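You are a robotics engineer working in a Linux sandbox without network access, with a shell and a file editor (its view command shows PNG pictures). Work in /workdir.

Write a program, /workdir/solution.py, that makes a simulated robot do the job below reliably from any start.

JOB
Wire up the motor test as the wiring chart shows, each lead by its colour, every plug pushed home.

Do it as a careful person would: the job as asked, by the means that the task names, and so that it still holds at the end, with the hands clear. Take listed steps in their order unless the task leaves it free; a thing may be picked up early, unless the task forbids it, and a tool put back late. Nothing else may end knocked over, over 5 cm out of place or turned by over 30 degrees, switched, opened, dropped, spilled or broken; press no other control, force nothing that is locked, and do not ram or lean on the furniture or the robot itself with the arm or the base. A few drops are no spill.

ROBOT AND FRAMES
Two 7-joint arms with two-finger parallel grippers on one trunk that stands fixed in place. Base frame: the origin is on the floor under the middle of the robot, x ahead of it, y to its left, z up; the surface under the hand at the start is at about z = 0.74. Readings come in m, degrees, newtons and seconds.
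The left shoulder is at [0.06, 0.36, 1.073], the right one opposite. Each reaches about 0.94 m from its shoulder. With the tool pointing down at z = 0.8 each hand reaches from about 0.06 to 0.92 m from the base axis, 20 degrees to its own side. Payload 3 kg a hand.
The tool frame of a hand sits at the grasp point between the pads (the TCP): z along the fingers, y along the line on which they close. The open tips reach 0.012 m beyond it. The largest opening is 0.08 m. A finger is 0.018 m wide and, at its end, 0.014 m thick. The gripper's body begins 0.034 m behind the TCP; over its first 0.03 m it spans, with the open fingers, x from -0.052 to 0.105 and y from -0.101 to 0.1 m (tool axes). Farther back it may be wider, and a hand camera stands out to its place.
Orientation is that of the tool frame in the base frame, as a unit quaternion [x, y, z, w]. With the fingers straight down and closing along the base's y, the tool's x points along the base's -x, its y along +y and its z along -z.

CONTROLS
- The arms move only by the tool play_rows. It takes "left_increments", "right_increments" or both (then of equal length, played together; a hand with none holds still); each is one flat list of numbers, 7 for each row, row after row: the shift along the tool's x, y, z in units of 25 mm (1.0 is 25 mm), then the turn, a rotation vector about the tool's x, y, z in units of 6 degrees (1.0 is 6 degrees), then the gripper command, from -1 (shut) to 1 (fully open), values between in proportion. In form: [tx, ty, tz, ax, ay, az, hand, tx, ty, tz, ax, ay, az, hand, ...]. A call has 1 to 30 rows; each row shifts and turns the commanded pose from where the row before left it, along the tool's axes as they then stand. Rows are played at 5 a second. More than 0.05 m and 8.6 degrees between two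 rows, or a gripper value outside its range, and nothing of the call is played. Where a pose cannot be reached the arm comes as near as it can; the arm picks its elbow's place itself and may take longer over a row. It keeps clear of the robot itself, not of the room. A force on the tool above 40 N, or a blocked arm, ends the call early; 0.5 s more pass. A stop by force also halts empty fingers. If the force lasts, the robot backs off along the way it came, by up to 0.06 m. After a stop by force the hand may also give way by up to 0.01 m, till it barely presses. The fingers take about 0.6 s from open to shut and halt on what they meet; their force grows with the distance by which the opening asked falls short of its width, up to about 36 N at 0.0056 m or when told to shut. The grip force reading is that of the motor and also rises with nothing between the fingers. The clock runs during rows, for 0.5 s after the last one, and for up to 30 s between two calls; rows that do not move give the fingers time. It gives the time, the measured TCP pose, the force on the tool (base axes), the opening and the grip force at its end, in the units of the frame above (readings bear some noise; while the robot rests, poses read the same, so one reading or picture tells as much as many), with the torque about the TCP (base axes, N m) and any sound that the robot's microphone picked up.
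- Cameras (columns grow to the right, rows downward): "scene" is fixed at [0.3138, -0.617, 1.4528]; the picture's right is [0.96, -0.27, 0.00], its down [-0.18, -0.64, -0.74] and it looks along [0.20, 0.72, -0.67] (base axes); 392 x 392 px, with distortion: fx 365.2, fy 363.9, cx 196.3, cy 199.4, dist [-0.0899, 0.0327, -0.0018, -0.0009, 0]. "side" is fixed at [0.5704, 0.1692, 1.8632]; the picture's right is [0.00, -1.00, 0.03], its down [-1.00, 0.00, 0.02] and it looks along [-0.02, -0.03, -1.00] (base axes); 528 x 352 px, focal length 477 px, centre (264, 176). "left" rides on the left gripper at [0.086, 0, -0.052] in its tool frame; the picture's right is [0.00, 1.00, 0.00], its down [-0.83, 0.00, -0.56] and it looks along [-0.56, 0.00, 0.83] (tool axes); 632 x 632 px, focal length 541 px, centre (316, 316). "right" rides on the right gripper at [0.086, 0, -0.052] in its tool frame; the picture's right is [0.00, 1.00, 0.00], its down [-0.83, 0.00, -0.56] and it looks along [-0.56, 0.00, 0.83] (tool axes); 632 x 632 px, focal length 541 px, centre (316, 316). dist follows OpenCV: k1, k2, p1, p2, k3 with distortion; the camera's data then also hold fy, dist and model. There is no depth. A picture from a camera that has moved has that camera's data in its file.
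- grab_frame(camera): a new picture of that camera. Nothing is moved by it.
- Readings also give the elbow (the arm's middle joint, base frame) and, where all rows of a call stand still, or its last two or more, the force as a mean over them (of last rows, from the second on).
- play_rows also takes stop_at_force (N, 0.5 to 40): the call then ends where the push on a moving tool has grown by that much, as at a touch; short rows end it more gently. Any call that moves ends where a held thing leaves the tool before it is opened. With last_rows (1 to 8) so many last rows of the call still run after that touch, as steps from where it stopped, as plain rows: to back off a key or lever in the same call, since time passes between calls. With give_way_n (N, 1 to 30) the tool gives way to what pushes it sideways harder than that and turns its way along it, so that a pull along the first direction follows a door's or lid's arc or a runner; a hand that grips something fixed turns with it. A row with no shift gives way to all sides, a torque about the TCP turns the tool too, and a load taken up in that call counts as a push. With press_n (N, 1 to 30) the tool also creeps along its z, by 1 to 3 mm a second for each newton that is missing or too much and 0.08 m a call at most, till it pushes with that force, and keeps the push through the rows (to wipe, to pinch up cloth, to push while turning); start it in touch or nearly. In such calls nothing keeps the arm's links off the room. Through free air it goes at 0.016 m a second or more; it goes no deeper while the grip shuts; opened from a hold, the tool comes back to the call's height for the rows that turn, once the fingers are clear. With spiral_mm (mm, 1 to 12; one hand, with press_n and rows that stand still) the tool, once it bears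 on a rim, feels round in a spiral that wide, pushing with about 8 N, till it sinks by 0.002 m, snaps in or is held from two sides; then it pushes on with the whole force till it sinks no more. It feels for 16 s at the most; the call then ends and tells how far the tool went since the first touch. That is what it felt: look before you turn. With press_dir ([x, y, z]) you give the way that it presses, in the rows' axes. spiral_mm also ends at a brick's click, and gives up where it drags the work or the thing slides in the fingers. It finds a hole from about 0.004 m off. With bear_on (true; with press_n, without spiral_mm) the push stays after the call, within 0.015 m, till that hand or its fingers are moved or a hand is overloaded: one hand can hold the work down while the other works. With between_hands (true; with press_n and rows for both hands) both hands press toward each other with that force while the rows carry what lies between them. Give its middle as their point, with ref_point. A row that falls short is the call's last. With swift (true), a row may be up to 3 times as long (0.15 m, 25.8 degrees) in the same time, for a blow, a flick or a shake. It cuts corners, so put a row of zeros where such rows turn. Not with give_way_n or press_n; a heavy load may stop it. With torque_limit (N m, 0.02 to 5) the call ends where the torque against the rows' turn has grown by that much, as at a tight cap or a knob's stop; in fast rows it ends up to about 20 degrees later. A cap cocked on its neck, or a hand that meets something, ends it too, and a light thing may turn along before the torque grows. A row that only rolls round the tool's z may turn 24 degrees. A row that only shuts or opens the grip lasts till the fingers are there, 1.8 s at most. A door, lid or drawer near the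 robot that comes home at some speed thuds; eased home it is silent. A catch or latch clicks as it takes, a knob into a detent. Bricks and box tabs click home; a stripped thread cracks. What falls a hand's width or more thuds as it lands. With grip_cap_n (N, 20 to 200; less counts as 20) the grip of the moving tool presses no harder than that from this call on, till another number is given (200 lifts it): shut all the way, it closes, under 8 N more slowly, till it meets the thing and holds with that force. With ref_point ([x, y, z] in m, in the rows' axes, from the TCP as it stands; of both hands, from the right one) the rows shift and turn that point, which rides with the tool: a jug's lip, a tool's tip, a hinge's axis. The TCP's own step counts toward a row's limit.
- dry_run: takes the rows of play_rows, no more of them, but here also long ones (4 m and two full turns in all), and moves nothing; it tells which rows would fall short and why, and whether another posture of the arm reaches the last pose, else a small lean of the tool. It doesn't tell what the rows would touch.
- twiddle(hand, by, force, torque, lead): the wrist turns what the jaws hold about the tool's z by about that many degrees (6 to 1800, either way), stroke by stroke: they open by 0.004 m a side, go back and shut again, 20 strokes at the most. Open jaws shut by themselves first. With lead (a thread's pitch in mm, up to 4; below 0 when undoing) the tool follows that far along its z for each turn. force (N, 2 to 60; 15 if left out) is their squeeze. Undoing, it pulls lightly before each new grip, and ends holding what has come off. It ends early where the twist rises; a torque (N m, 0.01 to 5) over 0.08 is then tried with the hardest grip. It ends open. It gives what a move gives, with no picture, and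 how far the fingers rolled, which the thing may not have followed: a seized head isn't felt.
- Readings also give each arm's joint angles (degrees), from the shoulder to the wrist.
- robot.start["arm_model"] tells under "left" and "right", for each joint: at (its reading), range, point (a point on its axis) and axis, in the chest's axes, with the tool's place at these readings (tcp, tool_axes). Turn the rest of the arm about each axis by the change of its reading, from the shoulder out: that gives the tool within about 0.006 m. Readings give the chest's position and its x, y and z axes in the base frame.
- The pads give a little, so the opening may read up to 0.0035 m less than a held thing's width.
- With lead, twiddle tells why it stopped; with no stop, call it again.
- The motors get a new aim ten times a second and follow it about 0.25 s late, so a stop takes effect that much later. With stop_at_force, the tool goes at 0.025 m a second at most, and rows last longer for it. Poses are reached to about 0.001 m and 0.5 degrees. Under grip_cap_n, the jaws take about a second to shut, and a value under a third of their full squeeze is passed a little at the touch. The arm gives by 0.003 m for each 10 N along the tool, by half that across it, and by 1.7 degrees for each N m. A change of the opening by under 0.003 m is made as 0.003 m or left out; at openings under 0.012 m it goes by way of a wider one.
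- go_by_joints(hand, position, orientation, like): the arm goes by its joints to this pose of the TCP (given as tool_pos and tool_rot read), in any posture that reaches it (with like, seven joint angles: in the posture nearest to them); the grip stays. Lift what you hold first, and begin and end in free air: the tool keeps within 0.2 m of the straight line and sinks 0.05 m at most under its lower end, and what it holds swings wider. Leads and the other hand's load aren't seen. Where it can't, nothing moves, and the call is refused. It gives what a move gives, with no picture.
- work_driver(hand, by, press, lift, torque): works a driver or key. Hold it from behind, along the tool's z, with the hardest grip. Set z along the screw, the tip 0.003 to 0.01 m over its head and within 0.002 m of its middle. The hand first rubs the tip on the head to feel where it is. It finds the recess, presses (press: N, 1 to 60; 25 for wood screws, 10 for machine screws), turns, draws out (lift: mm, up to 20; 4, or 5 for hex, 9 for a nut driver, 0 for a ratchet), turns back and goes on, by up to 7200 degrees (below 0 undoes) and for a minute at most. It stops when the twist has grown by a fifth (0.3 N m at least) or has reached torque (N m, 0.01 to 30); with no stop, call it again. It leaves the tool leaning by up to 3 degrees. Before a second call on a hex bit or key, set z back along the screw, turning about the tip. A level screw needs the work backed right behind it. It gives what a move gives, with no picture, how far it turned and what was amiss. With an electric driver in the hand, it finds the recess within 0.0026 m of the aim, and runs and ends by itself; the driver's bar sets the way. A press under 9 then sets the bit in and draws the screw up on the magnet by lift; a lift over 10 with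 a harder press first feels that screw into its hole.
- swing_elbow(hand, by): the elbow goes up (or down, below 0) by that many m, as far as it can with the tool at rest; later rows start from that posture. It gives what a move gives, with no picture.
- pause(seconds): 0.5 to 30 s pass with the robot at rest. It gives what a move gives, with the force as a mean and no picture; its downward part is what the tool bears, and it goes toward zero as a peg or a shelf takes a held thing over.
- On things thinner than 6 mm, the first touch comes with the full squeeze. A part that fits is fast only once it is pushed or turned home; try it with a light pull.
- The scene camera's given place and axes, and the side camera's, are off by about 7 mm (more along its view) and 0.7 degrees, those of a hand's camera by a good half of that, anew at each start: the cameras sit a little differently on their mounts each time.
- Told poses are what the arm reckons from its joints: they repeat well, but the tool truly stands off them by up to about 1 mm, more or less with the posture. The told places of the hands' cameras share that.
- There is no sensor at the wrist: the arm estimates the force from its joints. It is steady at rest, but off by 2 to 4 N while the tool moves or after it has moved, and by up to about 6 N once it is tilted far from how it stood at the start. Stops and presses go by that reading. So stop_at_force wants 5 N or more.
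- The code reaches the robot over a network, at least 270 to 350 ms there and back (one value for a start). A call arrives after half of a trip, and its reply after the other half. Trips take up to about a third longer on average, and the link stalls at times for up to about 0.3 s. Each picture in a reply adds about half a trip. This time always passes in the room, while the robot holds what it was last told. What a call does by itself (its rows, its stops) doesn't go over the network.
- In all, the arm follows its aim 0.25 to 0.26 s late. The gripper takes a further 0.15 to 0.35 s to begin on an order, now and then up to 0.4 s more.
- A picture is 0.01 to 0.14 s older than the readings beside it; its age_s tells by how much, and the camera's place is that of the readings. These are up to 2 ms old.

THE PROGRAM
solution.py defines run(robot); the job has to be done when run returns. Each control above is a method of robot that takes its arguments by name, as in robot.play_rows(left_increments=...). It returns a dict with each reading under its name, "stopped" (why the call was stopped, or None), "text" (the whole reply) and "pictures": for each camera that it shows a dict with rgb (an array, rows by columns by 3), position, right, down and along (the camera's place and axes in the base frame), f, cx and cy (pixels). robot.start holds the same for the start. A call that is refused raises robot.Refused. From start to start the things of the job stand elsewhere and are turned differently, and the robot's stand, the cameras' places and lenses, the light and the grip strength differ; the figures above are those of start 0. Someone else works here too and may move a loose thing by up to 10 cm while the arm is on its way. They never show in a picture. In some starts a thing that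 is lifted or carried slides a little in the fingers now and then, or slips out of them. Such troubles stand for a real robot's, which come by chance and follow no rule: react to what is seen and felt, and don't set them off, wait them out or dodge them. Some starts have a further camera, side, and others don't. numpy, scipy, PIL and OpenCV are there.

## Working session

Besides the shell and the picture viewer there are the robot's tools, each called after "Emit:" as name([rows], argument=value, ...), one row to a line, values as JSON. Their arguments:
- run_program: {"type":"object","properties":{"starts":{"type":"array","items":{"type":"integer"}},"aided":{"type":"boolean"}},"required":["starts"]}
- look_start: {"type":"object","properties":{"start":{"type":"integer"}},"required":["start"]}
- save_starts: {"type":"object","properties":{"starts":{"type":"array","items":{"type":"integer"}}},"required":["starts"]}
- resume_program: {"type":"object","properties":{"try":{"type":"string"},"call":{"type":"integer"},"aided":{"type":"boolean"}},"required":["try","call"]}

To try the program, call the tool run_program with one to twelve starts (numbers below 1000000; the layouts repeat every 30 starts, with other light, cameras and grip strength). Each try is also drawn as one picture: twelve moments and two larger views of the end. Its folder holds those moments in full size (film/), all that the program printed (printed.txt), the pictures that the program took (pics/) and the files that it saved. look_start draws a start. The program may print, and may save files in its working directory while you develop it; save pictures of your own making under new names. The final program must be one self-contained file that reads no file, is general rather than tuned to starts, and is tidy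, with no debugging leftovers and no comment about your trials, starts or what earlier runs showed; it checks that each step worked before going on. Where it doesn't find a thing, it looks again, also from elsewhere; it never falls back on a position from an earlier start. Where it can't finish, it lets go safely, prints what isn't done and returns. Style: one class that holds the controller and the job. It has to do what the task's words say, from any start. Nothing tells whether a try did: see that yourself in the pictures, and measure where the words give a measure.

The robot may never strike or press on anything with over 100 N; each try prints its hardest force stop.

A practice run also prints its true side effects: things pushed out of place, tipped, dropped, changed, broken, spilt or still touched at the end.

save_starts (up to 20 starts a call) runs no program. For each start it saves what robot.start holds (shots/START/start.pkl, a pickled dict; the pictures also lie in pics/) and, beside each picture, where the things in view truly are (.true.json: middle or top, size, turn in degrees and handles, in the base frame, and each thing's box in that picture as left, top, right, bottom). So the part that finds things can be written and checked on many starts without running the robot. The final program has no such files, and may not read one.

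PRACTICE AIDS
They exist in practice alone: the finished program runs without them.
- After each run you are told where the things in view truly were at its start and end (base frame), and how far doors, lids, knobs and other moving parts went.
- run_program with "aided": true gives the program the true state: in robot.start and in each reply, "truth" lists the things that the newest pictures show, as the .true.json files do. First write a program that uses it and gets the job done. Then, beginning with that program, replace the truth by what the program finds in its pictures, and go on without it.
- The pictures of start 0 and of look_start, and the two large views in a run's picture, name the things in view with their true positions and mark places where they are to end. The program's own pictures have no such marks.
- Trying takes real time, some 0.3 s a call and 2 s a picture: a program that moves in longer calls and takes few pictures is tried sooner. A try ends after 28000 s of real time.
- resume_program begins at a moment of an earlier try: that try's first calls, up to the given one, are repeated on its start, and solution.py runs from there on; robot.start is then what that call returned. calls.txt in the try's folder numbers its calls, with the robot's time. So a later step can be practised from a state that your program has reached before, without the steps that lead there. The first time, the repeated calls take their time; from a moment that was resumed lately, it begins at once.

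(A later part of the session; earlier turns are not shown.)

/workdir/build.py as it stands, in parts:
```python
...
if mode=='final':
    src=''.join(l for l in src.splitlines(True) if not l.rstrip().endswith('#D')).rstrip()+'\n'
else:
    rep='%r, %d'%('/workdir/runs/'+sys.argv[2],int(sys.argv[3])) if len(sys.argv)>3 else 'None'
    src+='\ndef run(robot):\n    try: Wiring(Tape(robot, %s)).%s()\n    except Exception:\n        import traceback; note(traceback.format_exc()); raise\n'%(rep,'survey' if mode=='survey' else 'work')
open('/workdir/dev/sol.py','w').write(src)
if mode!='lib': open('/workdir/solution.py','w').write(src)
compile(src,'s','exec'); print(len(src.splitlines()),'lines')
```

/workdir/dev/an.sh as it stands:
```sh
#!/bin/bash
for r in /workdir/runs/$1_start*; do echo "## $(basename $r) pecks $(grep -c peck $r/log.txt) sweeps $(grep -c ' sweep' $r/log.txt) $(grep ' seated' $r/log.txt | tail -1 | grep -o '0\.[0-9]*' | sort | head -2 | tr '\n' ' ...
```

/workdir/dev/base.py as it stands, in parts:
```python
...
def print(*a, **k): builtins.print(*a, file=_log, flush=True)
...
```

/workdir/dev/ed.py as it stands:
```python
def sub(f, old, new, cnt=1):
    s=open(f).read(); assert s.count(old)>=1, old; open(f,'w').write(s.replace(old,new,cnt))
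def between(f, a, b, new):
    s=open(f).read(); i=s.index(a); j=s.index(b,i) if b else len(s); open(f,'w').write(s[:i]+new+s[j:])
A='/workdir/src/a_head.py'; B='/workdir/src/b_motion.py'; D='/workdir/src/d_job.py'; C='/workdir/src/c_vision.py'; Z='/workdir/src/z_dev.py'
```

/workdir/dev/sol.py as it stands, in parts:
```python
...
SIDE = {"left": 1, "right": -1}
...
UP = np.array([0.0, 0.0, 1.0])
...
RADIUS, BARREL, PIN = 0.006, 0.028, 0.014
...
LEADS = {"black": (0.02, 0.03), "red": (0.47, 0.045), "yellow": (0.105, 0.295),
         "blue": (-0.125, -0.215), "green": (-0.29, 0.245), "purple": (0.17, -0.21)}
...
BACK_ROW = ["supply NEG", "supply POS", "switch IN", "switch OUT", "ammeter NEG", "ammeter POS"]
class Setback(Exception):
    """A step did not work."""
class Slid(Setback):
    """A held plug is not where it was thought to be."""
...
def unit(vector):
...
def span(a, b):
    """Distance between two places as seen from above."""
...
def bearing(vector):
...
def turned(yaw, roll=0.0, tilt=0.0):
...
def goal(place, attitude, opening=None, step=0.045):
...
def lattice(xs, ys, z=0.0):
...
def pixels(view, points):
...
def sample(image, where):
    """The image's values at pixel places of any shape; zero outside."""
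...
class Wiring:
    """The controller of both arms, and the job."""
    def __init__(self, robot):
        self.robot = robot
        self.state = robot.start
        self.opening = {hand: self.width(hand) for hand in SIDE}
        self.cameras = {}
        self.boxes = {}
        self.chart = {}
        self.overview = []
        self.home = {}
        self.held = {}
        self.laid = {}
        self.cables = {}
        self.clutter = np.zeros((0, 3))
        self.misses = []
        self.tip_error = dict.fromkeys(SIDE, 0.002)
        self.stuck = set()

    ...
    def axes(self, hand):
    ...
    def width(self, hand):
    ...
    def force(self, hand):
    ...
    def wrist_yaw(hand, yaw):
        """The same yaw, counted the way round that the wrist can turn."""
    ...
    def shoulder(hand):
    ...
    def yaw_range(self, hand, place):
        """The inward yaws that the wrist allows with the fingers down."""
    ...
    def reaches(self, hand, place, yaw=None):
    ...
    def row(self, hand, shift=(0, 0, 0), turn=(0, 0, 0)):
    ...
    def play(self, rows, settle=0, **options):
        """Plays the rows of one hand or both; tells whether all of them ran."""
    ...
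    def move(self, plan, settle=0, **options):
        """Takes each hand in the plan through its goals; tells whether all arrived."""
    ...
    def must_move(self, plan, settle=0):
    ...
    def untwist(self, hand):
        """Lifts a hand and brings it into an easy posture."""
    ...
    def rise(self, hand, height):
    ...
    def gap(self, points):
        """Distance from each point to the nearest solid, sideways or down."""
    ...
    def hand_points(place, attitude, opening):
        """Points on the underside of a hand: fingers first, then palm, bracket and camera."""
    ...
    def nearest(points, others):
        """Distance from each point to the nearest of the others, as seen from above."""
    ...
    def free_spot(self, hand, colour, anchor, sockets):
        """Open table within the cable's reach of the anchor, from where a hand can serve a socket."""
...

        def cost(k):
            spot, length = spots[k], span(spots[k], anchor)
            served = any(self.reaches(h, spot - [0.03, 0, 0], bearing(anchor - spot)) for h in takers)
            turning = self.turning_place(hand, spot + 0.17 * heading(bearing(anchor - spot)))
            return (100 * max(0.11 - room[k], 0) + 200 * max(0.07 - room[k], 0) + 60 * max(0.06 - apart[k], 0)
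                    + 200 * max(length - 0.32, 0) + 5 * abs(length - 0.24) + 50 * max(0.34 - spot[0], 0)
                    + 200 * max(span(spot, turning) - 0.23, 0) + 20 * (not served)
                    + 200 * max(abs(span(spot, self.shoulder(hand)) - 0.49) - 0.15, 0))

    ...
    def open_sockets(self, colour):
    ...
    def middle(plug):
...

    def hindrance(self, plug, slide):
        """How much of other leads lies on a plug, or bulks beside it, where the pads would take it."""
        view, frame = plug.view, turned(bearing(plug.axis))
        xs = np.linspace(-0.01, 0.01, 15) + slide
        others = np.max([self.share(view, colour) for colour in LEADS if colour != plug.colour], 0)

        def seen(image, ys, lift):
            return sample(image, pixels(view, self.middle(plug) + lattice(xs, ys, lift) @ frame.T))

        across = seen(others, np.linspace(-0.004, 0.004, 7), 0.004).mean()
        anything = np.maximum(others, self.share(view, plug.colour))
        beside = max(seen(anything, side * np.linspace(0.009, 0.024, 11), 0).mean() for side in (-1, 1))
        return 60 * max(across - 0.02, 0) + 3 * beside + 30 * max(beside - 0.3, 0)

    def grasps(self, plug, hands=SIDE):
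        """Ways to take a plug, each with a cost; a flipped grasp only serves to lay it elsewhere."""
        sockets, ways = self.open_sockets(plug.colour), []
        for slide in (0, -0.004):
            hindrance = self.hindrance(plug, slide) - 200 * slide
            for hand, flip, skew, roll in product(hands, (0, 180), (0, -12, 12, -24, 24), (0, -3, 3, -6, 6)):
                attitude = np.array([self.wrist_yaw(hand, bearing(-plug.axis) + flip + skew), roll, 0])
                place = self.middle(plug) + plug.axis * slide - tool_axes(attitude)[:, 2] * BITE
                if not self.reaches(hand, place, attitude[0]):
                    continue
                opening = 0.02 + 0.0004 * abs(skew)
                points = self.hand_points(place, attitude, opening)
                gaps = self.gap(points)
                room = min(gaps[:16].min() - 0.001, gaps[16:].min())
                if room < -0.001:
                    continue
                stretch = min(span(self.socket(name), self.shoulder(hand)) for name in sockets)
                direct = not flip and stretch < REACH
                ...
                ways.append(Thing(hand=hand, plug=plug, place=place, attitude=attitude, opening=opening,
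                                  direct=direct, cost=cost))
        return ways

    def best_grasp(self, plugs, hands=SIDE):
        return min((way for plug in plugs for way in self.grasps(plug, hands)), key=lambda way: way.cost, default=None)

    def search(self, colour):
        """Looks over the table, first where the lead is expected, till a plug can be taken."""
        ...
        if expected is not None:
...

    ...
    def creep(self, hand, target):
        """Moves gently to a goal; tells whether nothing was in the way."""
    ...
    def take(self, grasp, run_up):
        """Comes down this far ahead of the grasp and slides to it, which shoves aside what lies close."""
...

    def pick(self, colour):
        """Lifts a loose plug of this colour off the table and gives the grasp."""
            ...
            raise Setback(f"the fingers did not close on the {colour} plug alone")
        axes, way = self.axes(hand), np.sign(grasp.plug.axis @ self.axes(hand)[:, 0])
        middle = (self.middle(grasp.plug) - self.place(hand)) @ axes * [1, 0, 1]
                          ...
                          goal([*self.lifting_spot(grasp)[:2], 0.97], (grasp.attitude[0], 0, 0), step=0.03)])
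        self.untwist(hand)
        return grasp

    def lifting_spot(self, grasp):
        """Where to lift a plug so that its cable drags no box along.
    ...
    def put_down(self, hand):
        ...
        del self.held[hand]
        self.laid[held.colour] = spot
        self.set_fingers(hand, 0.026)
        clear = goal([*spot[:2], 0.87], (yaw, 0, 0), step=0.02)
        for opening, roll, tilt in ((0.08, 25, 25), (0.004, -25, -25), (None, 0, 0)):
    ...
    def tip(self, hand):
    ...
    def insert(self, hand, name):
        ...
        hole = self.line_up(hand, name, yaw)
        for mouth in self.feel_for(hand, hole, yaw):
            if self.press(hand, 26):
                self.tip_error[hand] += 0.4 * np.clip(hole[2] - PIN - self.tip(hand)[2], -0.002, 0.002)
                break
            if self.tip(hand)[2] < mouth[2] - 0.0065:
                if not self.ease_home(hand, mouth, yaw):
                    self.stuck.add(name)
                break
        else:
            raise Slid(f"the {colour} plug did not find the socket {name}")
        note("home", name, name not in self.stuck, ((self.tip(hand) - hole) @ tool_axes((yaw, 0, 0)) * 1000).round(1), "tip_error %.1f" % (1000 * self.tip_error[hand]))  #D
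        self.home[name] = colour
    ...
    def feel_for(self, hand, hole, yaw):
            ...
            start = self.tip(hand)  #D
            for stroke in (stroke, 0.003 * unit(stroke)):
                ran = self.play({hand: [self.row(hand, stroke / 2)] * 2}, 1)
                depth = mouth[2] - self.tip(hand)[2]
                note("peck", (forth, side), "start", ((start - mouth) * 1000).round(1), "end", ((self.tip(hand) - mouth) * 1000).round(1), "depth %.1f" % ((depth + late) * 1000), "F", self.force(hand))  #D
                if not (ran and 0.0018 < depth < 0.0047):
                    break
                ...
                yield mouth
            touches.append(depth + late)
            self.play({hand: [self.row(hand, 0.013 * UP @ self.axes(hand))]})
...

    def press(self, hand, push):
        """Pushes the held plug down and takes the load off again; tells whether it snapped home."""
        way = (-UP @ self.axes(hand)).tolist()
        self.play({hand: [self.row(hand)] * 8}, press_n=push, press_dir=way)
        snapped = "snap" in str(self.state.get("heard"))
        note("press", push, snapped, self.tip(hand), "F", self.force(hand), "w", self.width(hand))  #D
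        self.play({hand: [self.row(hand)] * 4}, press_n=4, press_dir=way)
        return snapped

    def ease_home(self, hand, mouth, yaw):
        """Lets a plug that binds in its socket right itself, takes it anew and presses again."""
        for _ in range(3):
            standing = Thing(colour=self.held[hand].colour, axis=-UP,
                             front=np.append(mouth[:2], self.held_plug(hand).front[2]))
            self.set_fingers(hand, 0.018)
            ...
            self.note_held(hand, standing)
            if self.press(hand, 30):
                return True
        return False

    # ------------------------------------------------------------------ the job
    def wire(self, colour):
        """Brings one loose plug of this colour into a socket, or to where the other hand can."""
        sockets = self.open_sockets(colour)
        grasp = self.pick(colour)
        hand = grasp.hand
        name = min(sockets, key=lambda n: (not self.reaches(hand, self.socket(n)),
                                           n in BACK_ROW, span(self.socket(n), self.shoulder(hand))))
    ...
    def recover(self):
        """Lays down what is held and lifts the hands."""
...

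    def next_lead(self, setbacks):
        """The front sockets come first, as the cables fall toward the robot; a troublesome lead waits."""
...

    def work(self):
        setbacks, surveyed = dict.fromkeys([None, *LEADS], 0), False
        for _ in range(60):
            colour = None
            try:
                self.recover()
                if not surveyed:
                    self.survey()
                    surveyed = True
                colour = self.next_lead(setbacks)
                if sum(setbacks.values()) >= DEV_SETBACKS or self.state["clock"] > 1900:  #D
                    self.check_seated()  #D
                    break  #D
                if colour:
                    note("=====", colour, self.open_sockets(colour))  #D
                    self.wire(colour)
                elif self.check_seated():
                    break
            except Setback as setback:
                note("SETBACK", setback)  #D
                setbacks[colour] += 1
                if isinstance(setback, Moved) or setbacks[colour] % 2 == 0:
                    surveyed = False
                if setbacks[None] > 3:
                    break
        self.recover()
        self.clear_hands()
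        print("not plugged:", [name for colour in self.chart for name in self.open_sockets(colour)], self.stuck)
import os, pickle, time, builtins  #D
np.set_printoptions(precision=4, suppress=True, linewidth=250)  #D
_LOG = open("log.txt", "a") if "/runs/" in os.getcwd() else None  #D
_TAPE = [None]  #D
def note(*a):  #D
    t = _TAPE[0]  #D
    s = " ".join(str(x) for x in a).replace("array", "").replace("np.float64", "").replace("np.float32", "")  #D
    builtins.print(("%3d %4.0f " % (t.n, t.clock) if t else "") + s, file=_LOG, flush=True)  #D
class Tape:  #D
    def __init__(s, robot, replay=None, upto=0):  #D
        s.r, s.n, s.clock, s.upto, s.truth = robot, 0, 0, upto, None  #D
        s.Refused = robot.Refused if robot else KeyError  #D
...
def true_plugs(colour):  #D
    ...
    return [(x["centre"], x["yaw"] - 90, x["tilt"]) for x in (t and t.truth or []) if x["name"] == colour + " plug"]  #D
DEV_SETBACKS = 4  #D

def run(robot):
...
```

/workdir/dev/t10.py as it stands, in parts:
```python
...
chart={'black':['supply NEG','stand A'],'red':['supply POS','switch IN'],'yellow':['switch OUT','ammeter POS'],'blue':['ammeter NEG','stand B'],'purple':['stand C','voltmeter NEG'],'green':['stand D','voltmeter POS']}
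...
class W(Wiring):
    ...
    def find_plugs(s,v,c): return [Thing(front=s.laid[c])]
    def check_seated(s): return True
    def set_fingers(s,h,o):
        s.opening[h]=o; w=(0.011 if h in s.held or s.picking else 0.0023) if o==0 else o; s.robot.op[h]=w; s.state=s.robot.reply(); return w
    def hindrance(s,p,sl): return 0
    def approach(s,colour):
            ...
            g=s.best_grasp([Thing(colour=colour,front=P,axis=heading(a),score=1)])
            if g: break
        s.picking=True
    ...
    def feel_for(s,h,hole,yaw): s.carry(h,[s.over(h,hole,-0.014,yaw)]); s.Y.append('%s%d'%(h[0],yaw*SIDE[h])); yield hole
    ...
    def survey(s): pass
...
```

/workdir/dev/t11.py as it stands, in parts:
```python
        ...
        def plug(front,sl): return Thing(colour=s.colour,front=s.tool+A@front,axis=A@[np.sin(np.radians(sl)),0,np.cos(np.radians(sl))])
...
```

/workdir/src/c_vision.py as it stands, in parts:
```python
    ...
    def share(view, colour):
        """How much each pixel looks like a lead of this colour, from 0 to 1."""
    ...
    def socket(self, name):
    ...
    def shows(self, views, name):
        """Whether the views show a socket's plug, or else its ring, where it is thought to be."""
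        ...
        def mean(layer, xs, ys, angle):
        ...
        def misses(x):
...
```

View /workdir/v/a.png

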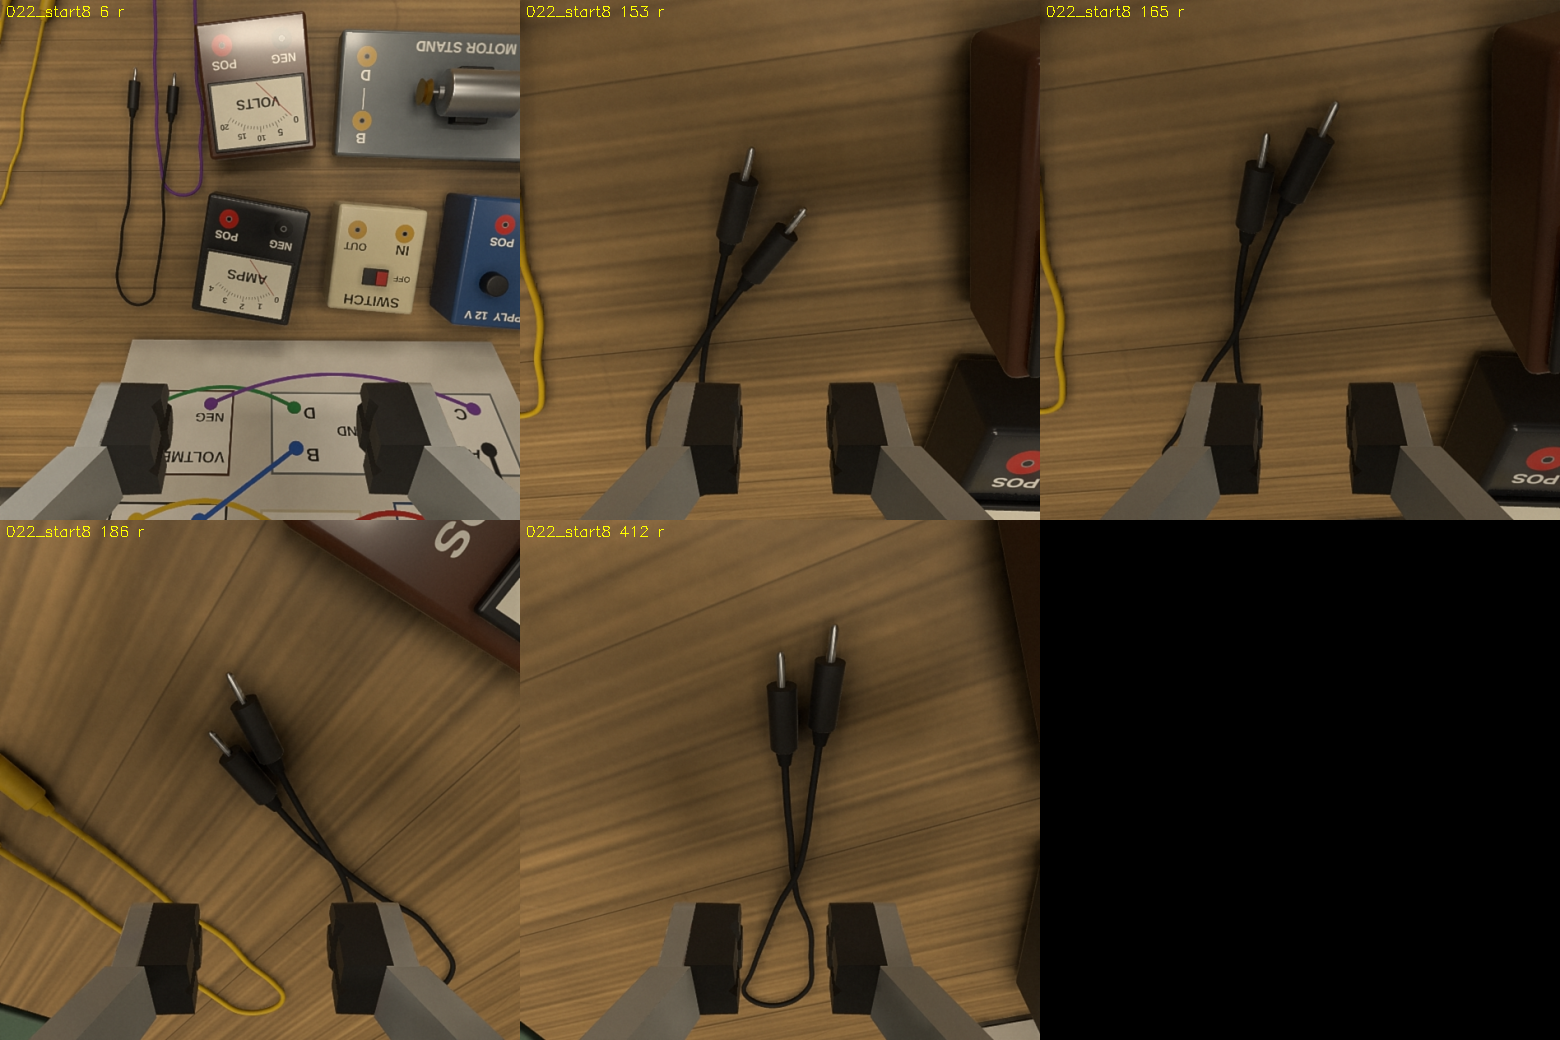

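```bash
cd /workdir; cp -r src src_022; cat > dev/e30.py <<'E'
from ed import *
# pecks
sub(D,'''            for stroke in (stroke, 0.003 * unit(stroke)):
                ran = self.play({hand: [self.row(hand, stroke / 2)] * 2}, 1)
                depth = mouth[2] - self.tip(hand)[2]
''','''            depth = 0
            for stroke in (stroke, 0.003 * unit(stroke), 0.003 * unit(stroke)):
                ran = self.play({hand: [self.row(hand, stroke / 2)] * 2}, 1)
                before, depth = depth, mouth[2] - self.tip(hand)[2]
''')
sub(D,"if not (ran and 0.0018 < depth < 0.0047):","if not (ran and max(0.0018, before + 0.0005) < depth < 0.0047):")
sub(D,"touches.append(depth + late)","touches.append(min(depth + late, 0.002))")
# press
between(D,"        for mouth in self.feel_for(hand, hole, yaw):","        else:\n            raise Slid(f\"the {colour} plug did not find",'''        for mouth in self.feel_for(hand, hole, yaw):
            snapped, stayed = self.press(hand, 26)
            if snapped and stayed:
                self.tip_error[hand] += 0.4 * np.clip(hole[2] - PIN - self.tip(hand)[2], -0.002, 0.002)
                break
            if snapped or self.tip(hand)[2] < mouth[2] - 0.0065:
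                if not self.ease_home(hand, mouth, yaw, snapped):
                    self.stuck.add(name)
                break
''')
between(D,"    def press(self, hand, push):","            standing = Thing(",'''    def press(self, hand, push):
        """Pushes the held plug down and eases off; tells whether it snapped, and whether it stayed down."""
        way = (-UP @ self.axes(hand)).tolist()
        ran = self.play({hand: [self.row(hand)] * 8}, press_n=push, press_dir=way)
        snapped, deepest = "snap" in str(self.state.get("heard")), self.place(hand)[2]
        note("press", push, snapped, self.tip(hand), "F", self.force(hand), "w", self.width(hand))  #D
        self.play({hand: [self.row(hand)] * 4}, press_n=4, press_dir=way)
        note("rise %.2f" % (1000 * (self.place(hand)[2] - deepest)), "SPRANG" * bool(self.place(hand)[2] >= deepest + 0.0003), self.state.get("heard"))  #D
        return snapped, not ran or self.place(hand)[2] < deepest + 0.0003

    def ease_home(self, hand, mouth, yaw, snapped):
        """Lets a plug that binds in its socket right itself, takes it anew and presses again."""
        for _ in range(3):
''')
sub(D,'''            if self.press(hand, 30):
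                return True
        return False
''','''            heard, stayed = self.press(hand, 30)
            snapped = snapped or heard
            if snapped and stayed:
                return True
        return False
''')
# free spot
sub(D,'''        def cost(k):
            spot, length = spots[k], span(spots[k], anchor)
            served = any(self.reaches(h, spot - [0.03, 0, 0], bearing(anchor - spot)) for h in takers)
''','''        def strain(taker, spot):
            low, high = self.yaw_range(taker, spot)
            yaw = SIDE[taker] * self.wrist_yaw(taker, bearing(anchor - spot))
            return (150 * max(span(spot, self.shoulder(taker)) - 0.7, 0) + 0.2 * max(low + 25 - yaw, yaw + 25 - high, 0)
                    + 100 * max(-0.2 - SIDE[taker] * spot[1], 0))

        def cost(k):
            spot, length = spots[k], span(spots[k], anchor)
''')
sub(D,"+ 200 * max(span(spot, turning) - 0.23, 0) + 20 * (not served)",
 "+ 200 * max(span(spot, turning) - 0.23, 0) + min([25] + [strain(h, spot) for h in takers])\n                    + sum(4 for used in self.used_spots[colour] if span(used, spot) < 0.05)")
sub(D,'''        self.laid[held.colour] = spot
        self.set_fingers(hand, 0.026)''','''        self.laid[held.colour] = spot
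        self.used_spots[held.colour].append(spot)
        self.set_fingers(hand, 0.026)''')
sub(B,"        self.misses = []\n","        self.used_spots = {colour: [] for colour in LEADS}\n        self.misses = []\n        self.fumbled = set()\n")
# drags
between(D,"    def hindrance(self, plug, slide):","    def grasps(",'''    def crowding(self, plug, slide):
        """How much of other leads lies on a plug, and how much of any on its right and on its left."""
        view, frame = plug.view, turned(bearing(plug.axis))
        xs = np.linspace(-0.01, 0.01, 15) + slide
        others = np.max([self.share(view, colour) for colour in LEADS if colour != plug.colour], 0)

        def seen(image, ys, lift):
            return sample(image, pixels(view, self.middle(plug) + lattice(xs, ys, lift) @ frame.T)).mean()

        anything = np.maximum(others, self.share(view, plug.colour))
        return (seen(others, np.linspace(-0.004, 0.004, 7), 0.004),
                *(seen(anything, side * np.linspace(0.009, 0.024, 11), 0) for side in (-1, 1)))

''')
sub(D,'''            hindrance = self.hindrance(plug, slide) - 200 * slide
''','''            across, *beside = self.crowding(plug, slide)
            hindrance = 60 * max(across - 0.02, 0) + 3 * max(beside) + 30 * max(max(beside) - 0.3, 0) - 200 * slide
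''')
sub(D,"def grasps(self, plug, hands=SIDE):","def grasps(self, plug):")
sub(D,"product(hands, (0, 180), (0, -12","product(SIDE, (0, 180), (0, -12")
sub(D,"direct=direct, cost=cost))","direct=direct, end=None, cost=cost))")
between(D,"    def best_grasp(","    def search(",'''    def drags(self, plug):
        """Ways to draw a plug out of a tight place, with the shut fingertips on its barrel."""
        _, right, left = self.crowding(plug, 0)
        place = self.middle(plug) + turned(bearing(plug.axis)) @ [0, 0.004 * np.sign(right - left), RADIUS + 0.012]
        anchor, ways = self.anchor(plug.colour), []
        for hand, length, turn in product(SIDE, (0.055, -0.055), range(0, 360, 45)):
            attitude = np.array([self.wrist_yaw(hand, bearing(plug.axis) + turn), 0, 0])
            end = place + length * plug.axis
            path = self.middle(plug) + np.outer(np.sign(length) * np.linspace(0.04, 0.085, 6), plug.axis)
            if (all(self.reaches(hand, point, attitude[0])
                    and self.gap(self.hand_points(point, attitude, 0)).min() > 0.001 for point in (place, end))
                    and self.gap(path).min() > 0.003 and self.nearest(path, self.clutter).min() > 0.015):
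                cost = ((7 if plug.colour in self.fumbled else 32) + 2 * (length < 0) + (turn % 180 != 90)
                        + 5 * (1 - plug.score) + 2 * span(place, self.shoulder(hand))
                        - 60 * min(self.gap(path * [1, 1, 0])[2], 0.1) + 0.002 * abs(attitude[0])
                        + (0 if anchor is None else 200 * max(span(end, anchor) - 0.36, 0)))
                ways.append(Thing(hand=hand, plug=plug, place=place, attitude=attitude, opening=0.0, end=end, cost=cost))
        return ways

    def best_grasp(self, plugs):
        return min((way for plug in plugs for way in self.grasps(plug) + self.drags(plug)),
                   key=lambda way: way.cost, default=None)

''')
between(D,"    def pick(self, colour):","        axes, way = self.axes(hand), np.sign",'''    def drag(self, way):
        hand = way.hand
        note("drag", way.plug.colour, hand, way.place, way.end, way.attitude.round(), "cost %.1f" % way.cost, "TRUE", true_plugs(way.plug.colour))  #D
        self.fumbled.discard(way.plug.colour)
        self.must_move({hand: [goal(way.place + UP * 0.05, way.attitude, 0.0)]})
        self.creep(hand, goal(way.place + UP * 0.001, way.attitude))
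        self.play({hand: [self.row(hand)] * 5}, press_n=7)
        self.move({hand: [goal([*way.end[:2], self.place(hand)[2]], way.attitude, step=0.005)]}, press_n=7)
        self.rise(hand, 0.86)

    def pick(self, grasp):
        """Lifts a loose plug off the table."""
        hand, colour = grasp.hand, grasp.plug.colour
        note("grasp", colour, hand, grasp.place, grasp.attitude.round(), "cost %.1f score %.2f" % (grasp.cost, grasp.plug.score), self.middle(grasp.plug), round(bearing(grasp.plug.axis)), "TRUE", true_plugs(colour))  #D
        if not any(self.take(grasp, run_up) for run_up in (0, 0.042)):
            self.misses.append(grasp)
            self.fumbled.add(colour)
            raise Setback(f"the fingers did not close on the {colour} plug alone")
        self.fumbled.discard(colour)
''')
sub(D,'''        self.untwist(hand)
        return grasp

''','''        self.untwist(hand)

''')
sub(D,'''        """Brings one loose plug of this colour into a socket, or to where the other hand can."""
        sockets = self.open_sockets(colour)
        grasp = self.pick(colour)
        hand = grasp.hand
''','''        """Brings one loose plug of this colour into a socket, or to where it is easier to take."""
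        sockets, grasp = self.open_sockets(colour), self.approach(colour)
        if grasp.end is not None:
            return self.drag(grasp)
        hand = grasp.hand
        self.pick(grasp)
''')
between(D,"    def next_lead(self, setbacks):","    def check_seated(",'''    def next_lead(self, vain):
        """The front sockets come first, as the cables fall toward the robot; a troublesome lead waits."""
        leads = [colour for colour in LEADS if self.open_sockets(colour) and vain[colour] < 12]
        return min(leads, default=None, key=lambda colour: (
            vain[colour] // 6, len(self.open_sockets(colour)),
            sum(name in BACK_ROW for name in self.chart[colour]), span(*map(self.socket, self.chart[colour]))))

''')
between(D,"    def work(self):",None,'''    def work(self):
        """Wires lead after lead; after setbacks it takes a new look at the table."""
        vain, setbacks, surveyed = dict.fromkeys([None, *LEADS], 0), 0, False
        while vain[None] < 5:
            colour, seated = None, len(self.home)
            try:
                self.recover()
                if not surveyed:
                    self.survey()
                    surveyed = True
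                colour = self.next_lead(vain)
                if setbacks >= DEV_SETBACKS or self.state["clock"] > 1900:  #D
                    self.check_seated()  #D
                    break  #D
                if colour:
                    note("=====", colour, self.open_sockets(colour))  #D
                    self.wire(colour)
                elif self.check_seated():
                    break
            except (Setback, ValueError) as setback:
                note("SETBACK", setback, "" if isinstance(setback, Setback) else __import__("traceback").format_exc())  #D
                setbacks += 1
                surveyed = surveyed and not isinstance(setback, Moved) and setbacks % 3 > 0
            vain[colour] += len(self.home) <= seated
        self.finish()

    def finish(self):
        """Lets go, takes the hands clear and says how far the job got."""
        for step in (self.recover, self.clear_hands):
            try:
                step()
            except (Setback, ValueError) as setback:
                print(f"While clearing up: {setback}.")
        undone = ([f"no {colour} plug in {name}" for colour in self.chart for name in self.open_sockets(colour)]
                  + [f"the plug in {name} may not be home" for name in sorted(self.stuck)])
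        if not self.chart:
            undone = ["nothing is wired, as the boxes or the chart could not be made out"]
        print("Not done: " + "; ".join(undone) + "." if undone else "All plugs are home as the chart shows.")
''')
sub(Z,"DEV_SETBACKS = 4","DEV_SETBACKS = 6")
sub('/workdir/build.py',".rstrip()+'\\n'",".rstrip()+'\\n\\n\\ndef run(robot):\\n    Wiring(robot).work()\\n'")
sub('/workdir/dev/t10.py',"def hindrance(s,p,sl): return 0","def crowding(s,p,sl): return 0,0,0")
sub('/workdir/dev/t10.py',"if g: break","if g and g.end is None: break")
sub('/workdir/dev/an.sh','SETBACK\\|','SETBACK\\|SPRANG\\| drag \\|')
E
cd dev; python3 e30.py; cd ..; python3 build.py lib; cd dev; timeout 500 python3 t10.py 1 | cut -c1-250 | tail -60
```

```text
1608 lines
All plugs are home as the chart shows.
0 627 [('sD', 'l-160'), ('vPOS', 'r-180'), ('sC', 'l79'), ('vNEG', 'l-180'), ('sA', 'l-153'), ('sNEG', 'l-177'), ('sB', 'r-135'), ('aNEG', 'l-180'), ('sIN', 'r-180'), ('sPOS', 'l-178'), ('aPOS', 'r-180'), ('sOUT', 'r-180')]
All plugs are home as the chart shows.
1 582 [('vPOS', 'r-200'), ('sD', 'r-195'), ('sC', 'l-196'), ('vNEG', 'l-180'), ('sA', 'r-200'), ('sNEG', 'l-181'), ('sB', 'l-105'), ('aNEG', 'r-180'), ('sPOS', 'l-182'), ('sIN', 'l-195'), ('aPOS', 'r-182'), ('sOUT', 'r-180')]
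   pick right {'left': 999, 'right': 58} q6 [0.43 0.08 0.76] [ 50  37   0 119   0  25  43] dev 0.11
All plugs are home as the chart shows.
2 584 [('vPOS', 'r-180'), ('sD', 'r-200'), ('sC', 'l-193'), ('vNEG', 'l-180'), ('sA', 'l-157'), ('sNEG', 'l-179'), ('sB', 'l-105'), ('aNEG', 'r-179'), ('sPOS', 'l-180'), ('sIN', 'l-195'), ('aPOS', 'r-179'), ('sOUT', 'r-180')]
All plugs are home as the chart shows.
3 578 [('vPOS', 'r-191'), ('sD', 'r-195'), ('vNEG', 'r-180'), ('sC', 'l-195'), ('sA', 'l-155'), ('sNEG', 'l-181'), ('sB', 'l-105'), ('aNEG', 'r-177'), ('sIN', 'r-180'), ('sPOS', 'l-180'), ('sOUT', 'l-180'), ('aPOS', 'r-177')]
   pick left {'left': 47, 'right': 999} q2 [ 0.48 -0.2   0.76] [53 52  0 88  0 40 60] dev 0.15
All plugs are home as the chart shows.
4 651 [('sD', 'l-160'), ('vPOS', 'l-180'), ('sC', 'l-114'), ('vNEG', 'l-180'), ('sA', 'l-152'), ('sNEG', 'l-181'), ('sB', 'l-105'), ('aNEG', 'r-180'), ('sPOS', 'l-181'), ('sIN', 'l-188'), ('aPOS', 'r-178'), ('sOUT', 'l-180')]
All plugs are home as the chart shows.
5 575 [('sD', 'l-165'), ('vPOS', 'l-180'), ('vNEG', 'r-177'), ('sC', 'r-165'), ('sA', 'r-200'), ('sNEG', 'l-178'), ('sB', 'r-140'), ('aNEG', 'r-176'), ('sIN', 'r-180'), ('sPOS', 'l-180'), ('aPOS', 'r-182'), ('sOUT', 'r-182')]
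   pick left {'left': 12, 'right': 999} q4 [0.33 0.2  0.86] [ 31 -13   0 172   0  21  63] 
All plugs are home as the chart shows.
6 575 [('sD', 'l-160'), ('vPOS', 'l-180'), ('sC', 'l-110'), ('vNEG', 'l-180'), ('sA', 'l-154'), ('sNEG', 'l-177'), ('sB', 'l-105'), ('aNEG', 'l-180'), ('sIN', 'r-180'), ('sPOS', 'l-178'), ('sOUT', 'l-180'), ('aPOS', 'l-180')]
All plugs are home as the chart shows.
7 624 [('sD', 'l-165'), ('vPOS', 'l-180'), ('sC', 'l-118'), ('vNEG', 'l-180'), ('sA', 'l-162'), ('sNEG', 'l-180'), ('sB', 'l-110'), ('aNEG', 'r-179'), ('sPOS', 'l-180'), ('sIN', 'l-160'), ('sOUT', 'l-180'), ('aPOS', 'r-180')]
   insert supply NEG left {'left': 47, 'right': 999} q7 [0.64 0.2  0.99] [  15   14    0  113    0   53 -162] dev 0.21
All plugs are home as the chart shows.
8 588 [('vPOS', 'r-180'), ('sD', 'r-195'), ('sC', 'l-194'), ('vNEG', 'l-180'), ('sA', 'r-200'), ('sNEG', 'l-177'), ('sB', 'l-105'), ('aNEG', 'l-180'), ('sIN', 'r-180'), ('sPOS', 'l-178'), ('aPOS', 'r-178'), ('sOUT', 'r-180')]
All plugs are home as the chart shows.
9 578 [('sD', 'l-160'), ('vPOS', 'l-180'), ('vNEG', 'r-180'), ('sC', 'r-165'), ('sA', 'l-155'), ('sNEG', 'l-179'), ('sB', 'l-105'), ('aNEG', 'r-178'), ('sPOS', 'l-180'), ('sIN', 'l-180'), ('aPOS', 'r-178'), ('sOUT', 'r-178')]
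```

```bash
cd /workdir/dev; cat > t31.py <<'E'
from h import *
w=surveyed('022_start4')
w.home={'ammeter POS':'yellow'}; w.cables={}; w.clutter=np.zeros((0,3))
print(w.socket('ammeter POS'), w.socket('switch OUT'))
for k in range(3):
    s=w.free_spot('right','yellow',w.socket('ammeter POS'),['switch OUT']); w.used_spots['yellow'].append(s)
E
python3 t31.py 2>&1 | tail -4; cd ..; python3 build.py dev 022_start8 150
```

```text
[ 0.7359 -0.0902  0.791 ] [0.7368 0.0422 0.791 ]
 12   26 spot [ 0.48  -0.2    0.746] cost 0.2 room 0.116 apart 1.000 anchor 0.278
 12   26 spot [ 0.44  -0.14   0.746] cost 0.3 room 0.113 apart 1.000 anchor 0.300
 12   26 spot [ 0.42  -0.08   0.746] cost 0.4 room 0.123 apart 1.000 anchor 0.316
1608 lines
```

Emit:
resume_program(try="022_start8", call=150, aided=true)

```text
start 8: the program ran to its end; ended at 1069 s after 334 calls; force stops 5, the hardest at 40 N; side effects: none; picture: runs/023_start8/film.png
truly, at the start (base frame, m): red lead middle [0.689, 0.355, 0.742]; red plug middle [0.558, 0.38, 0.746], turned -92.0 degrees; red plug middle [0.556, 0.34, 0.746], turned -92.0 degrees; yellow lead middle [0.524, -0.381, 0.742]; yellow plug middle [0.407, -0.317, 0.746], turned -110.0 degrees; yellow plug middle [0.393, -0.354, 0.746], turned -110.0 degrees; blue lead middle [0.526, 0.394, 0.742]; blue plug middle [0.402, 0.376, 0.746], turned -89.0 degrees; blue plug middle [0.402, 0.336, 0.746], turned -89.0 degrees; black lead middle [0.634, -0.236, 0.743]; black plug middle [0.505, -0.197, 0.746], turned -98.0 degrees; black plug middle [0.5, -0.237, 0.746], turned -98.0 degrees; green lead middle [0.548, 0.28, 0.742]; green plug middle [0.414, 0.294, 0.746], turned -88.0 degrees; green plug middle [0.416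, 0.254, 0.746], turned -88.0 degrees; purple lead middle [0.505, -0.192, 0.742]
truly, at the end (base frame, m): red lead middle [0.574, 0.063, 0.821]; red plug middle [0.644, 0.041, 0.801], turned -69.0 degrees; red plug middle [0.633, 0.13, 0.821], turned 98.0 degrees; yellow lead middle [0.619, -0.088, 0.816]; yellow plug middle [0.64, -0.007, 0.801], turned -15.0 degrees; yellow plug middle [0.628, -0.136, 0.801], turned 91.0 degrees; blue lead middle [0.577, 0.012, 0.797]; blue plug middle [0.638, -0.081, 0.801], turned -146.0 degrees; blue plug middle [0.532, -0.003, 0.783], turned 175.0 degrees; black lead middle [0.62, -0.305, 0.744]; black plug middle [0.517, -0.237, 0.746], turned 46.0 degrees; black plug middle [0.494, -0.25, 0.746], turned 67.0 degrees; green lead middle [0.416, -0.057, 0.786]; green plug middle [0.472, -0.001, 0.783], turned 107.0 degrees; green plug middle [0.466, -0.14, 0.801], turned -111.0 degrees; purple lead middle [0.459, 0.04, 0.795]
Not done: no black plug in supply NEG; no black plug in stand A.
```

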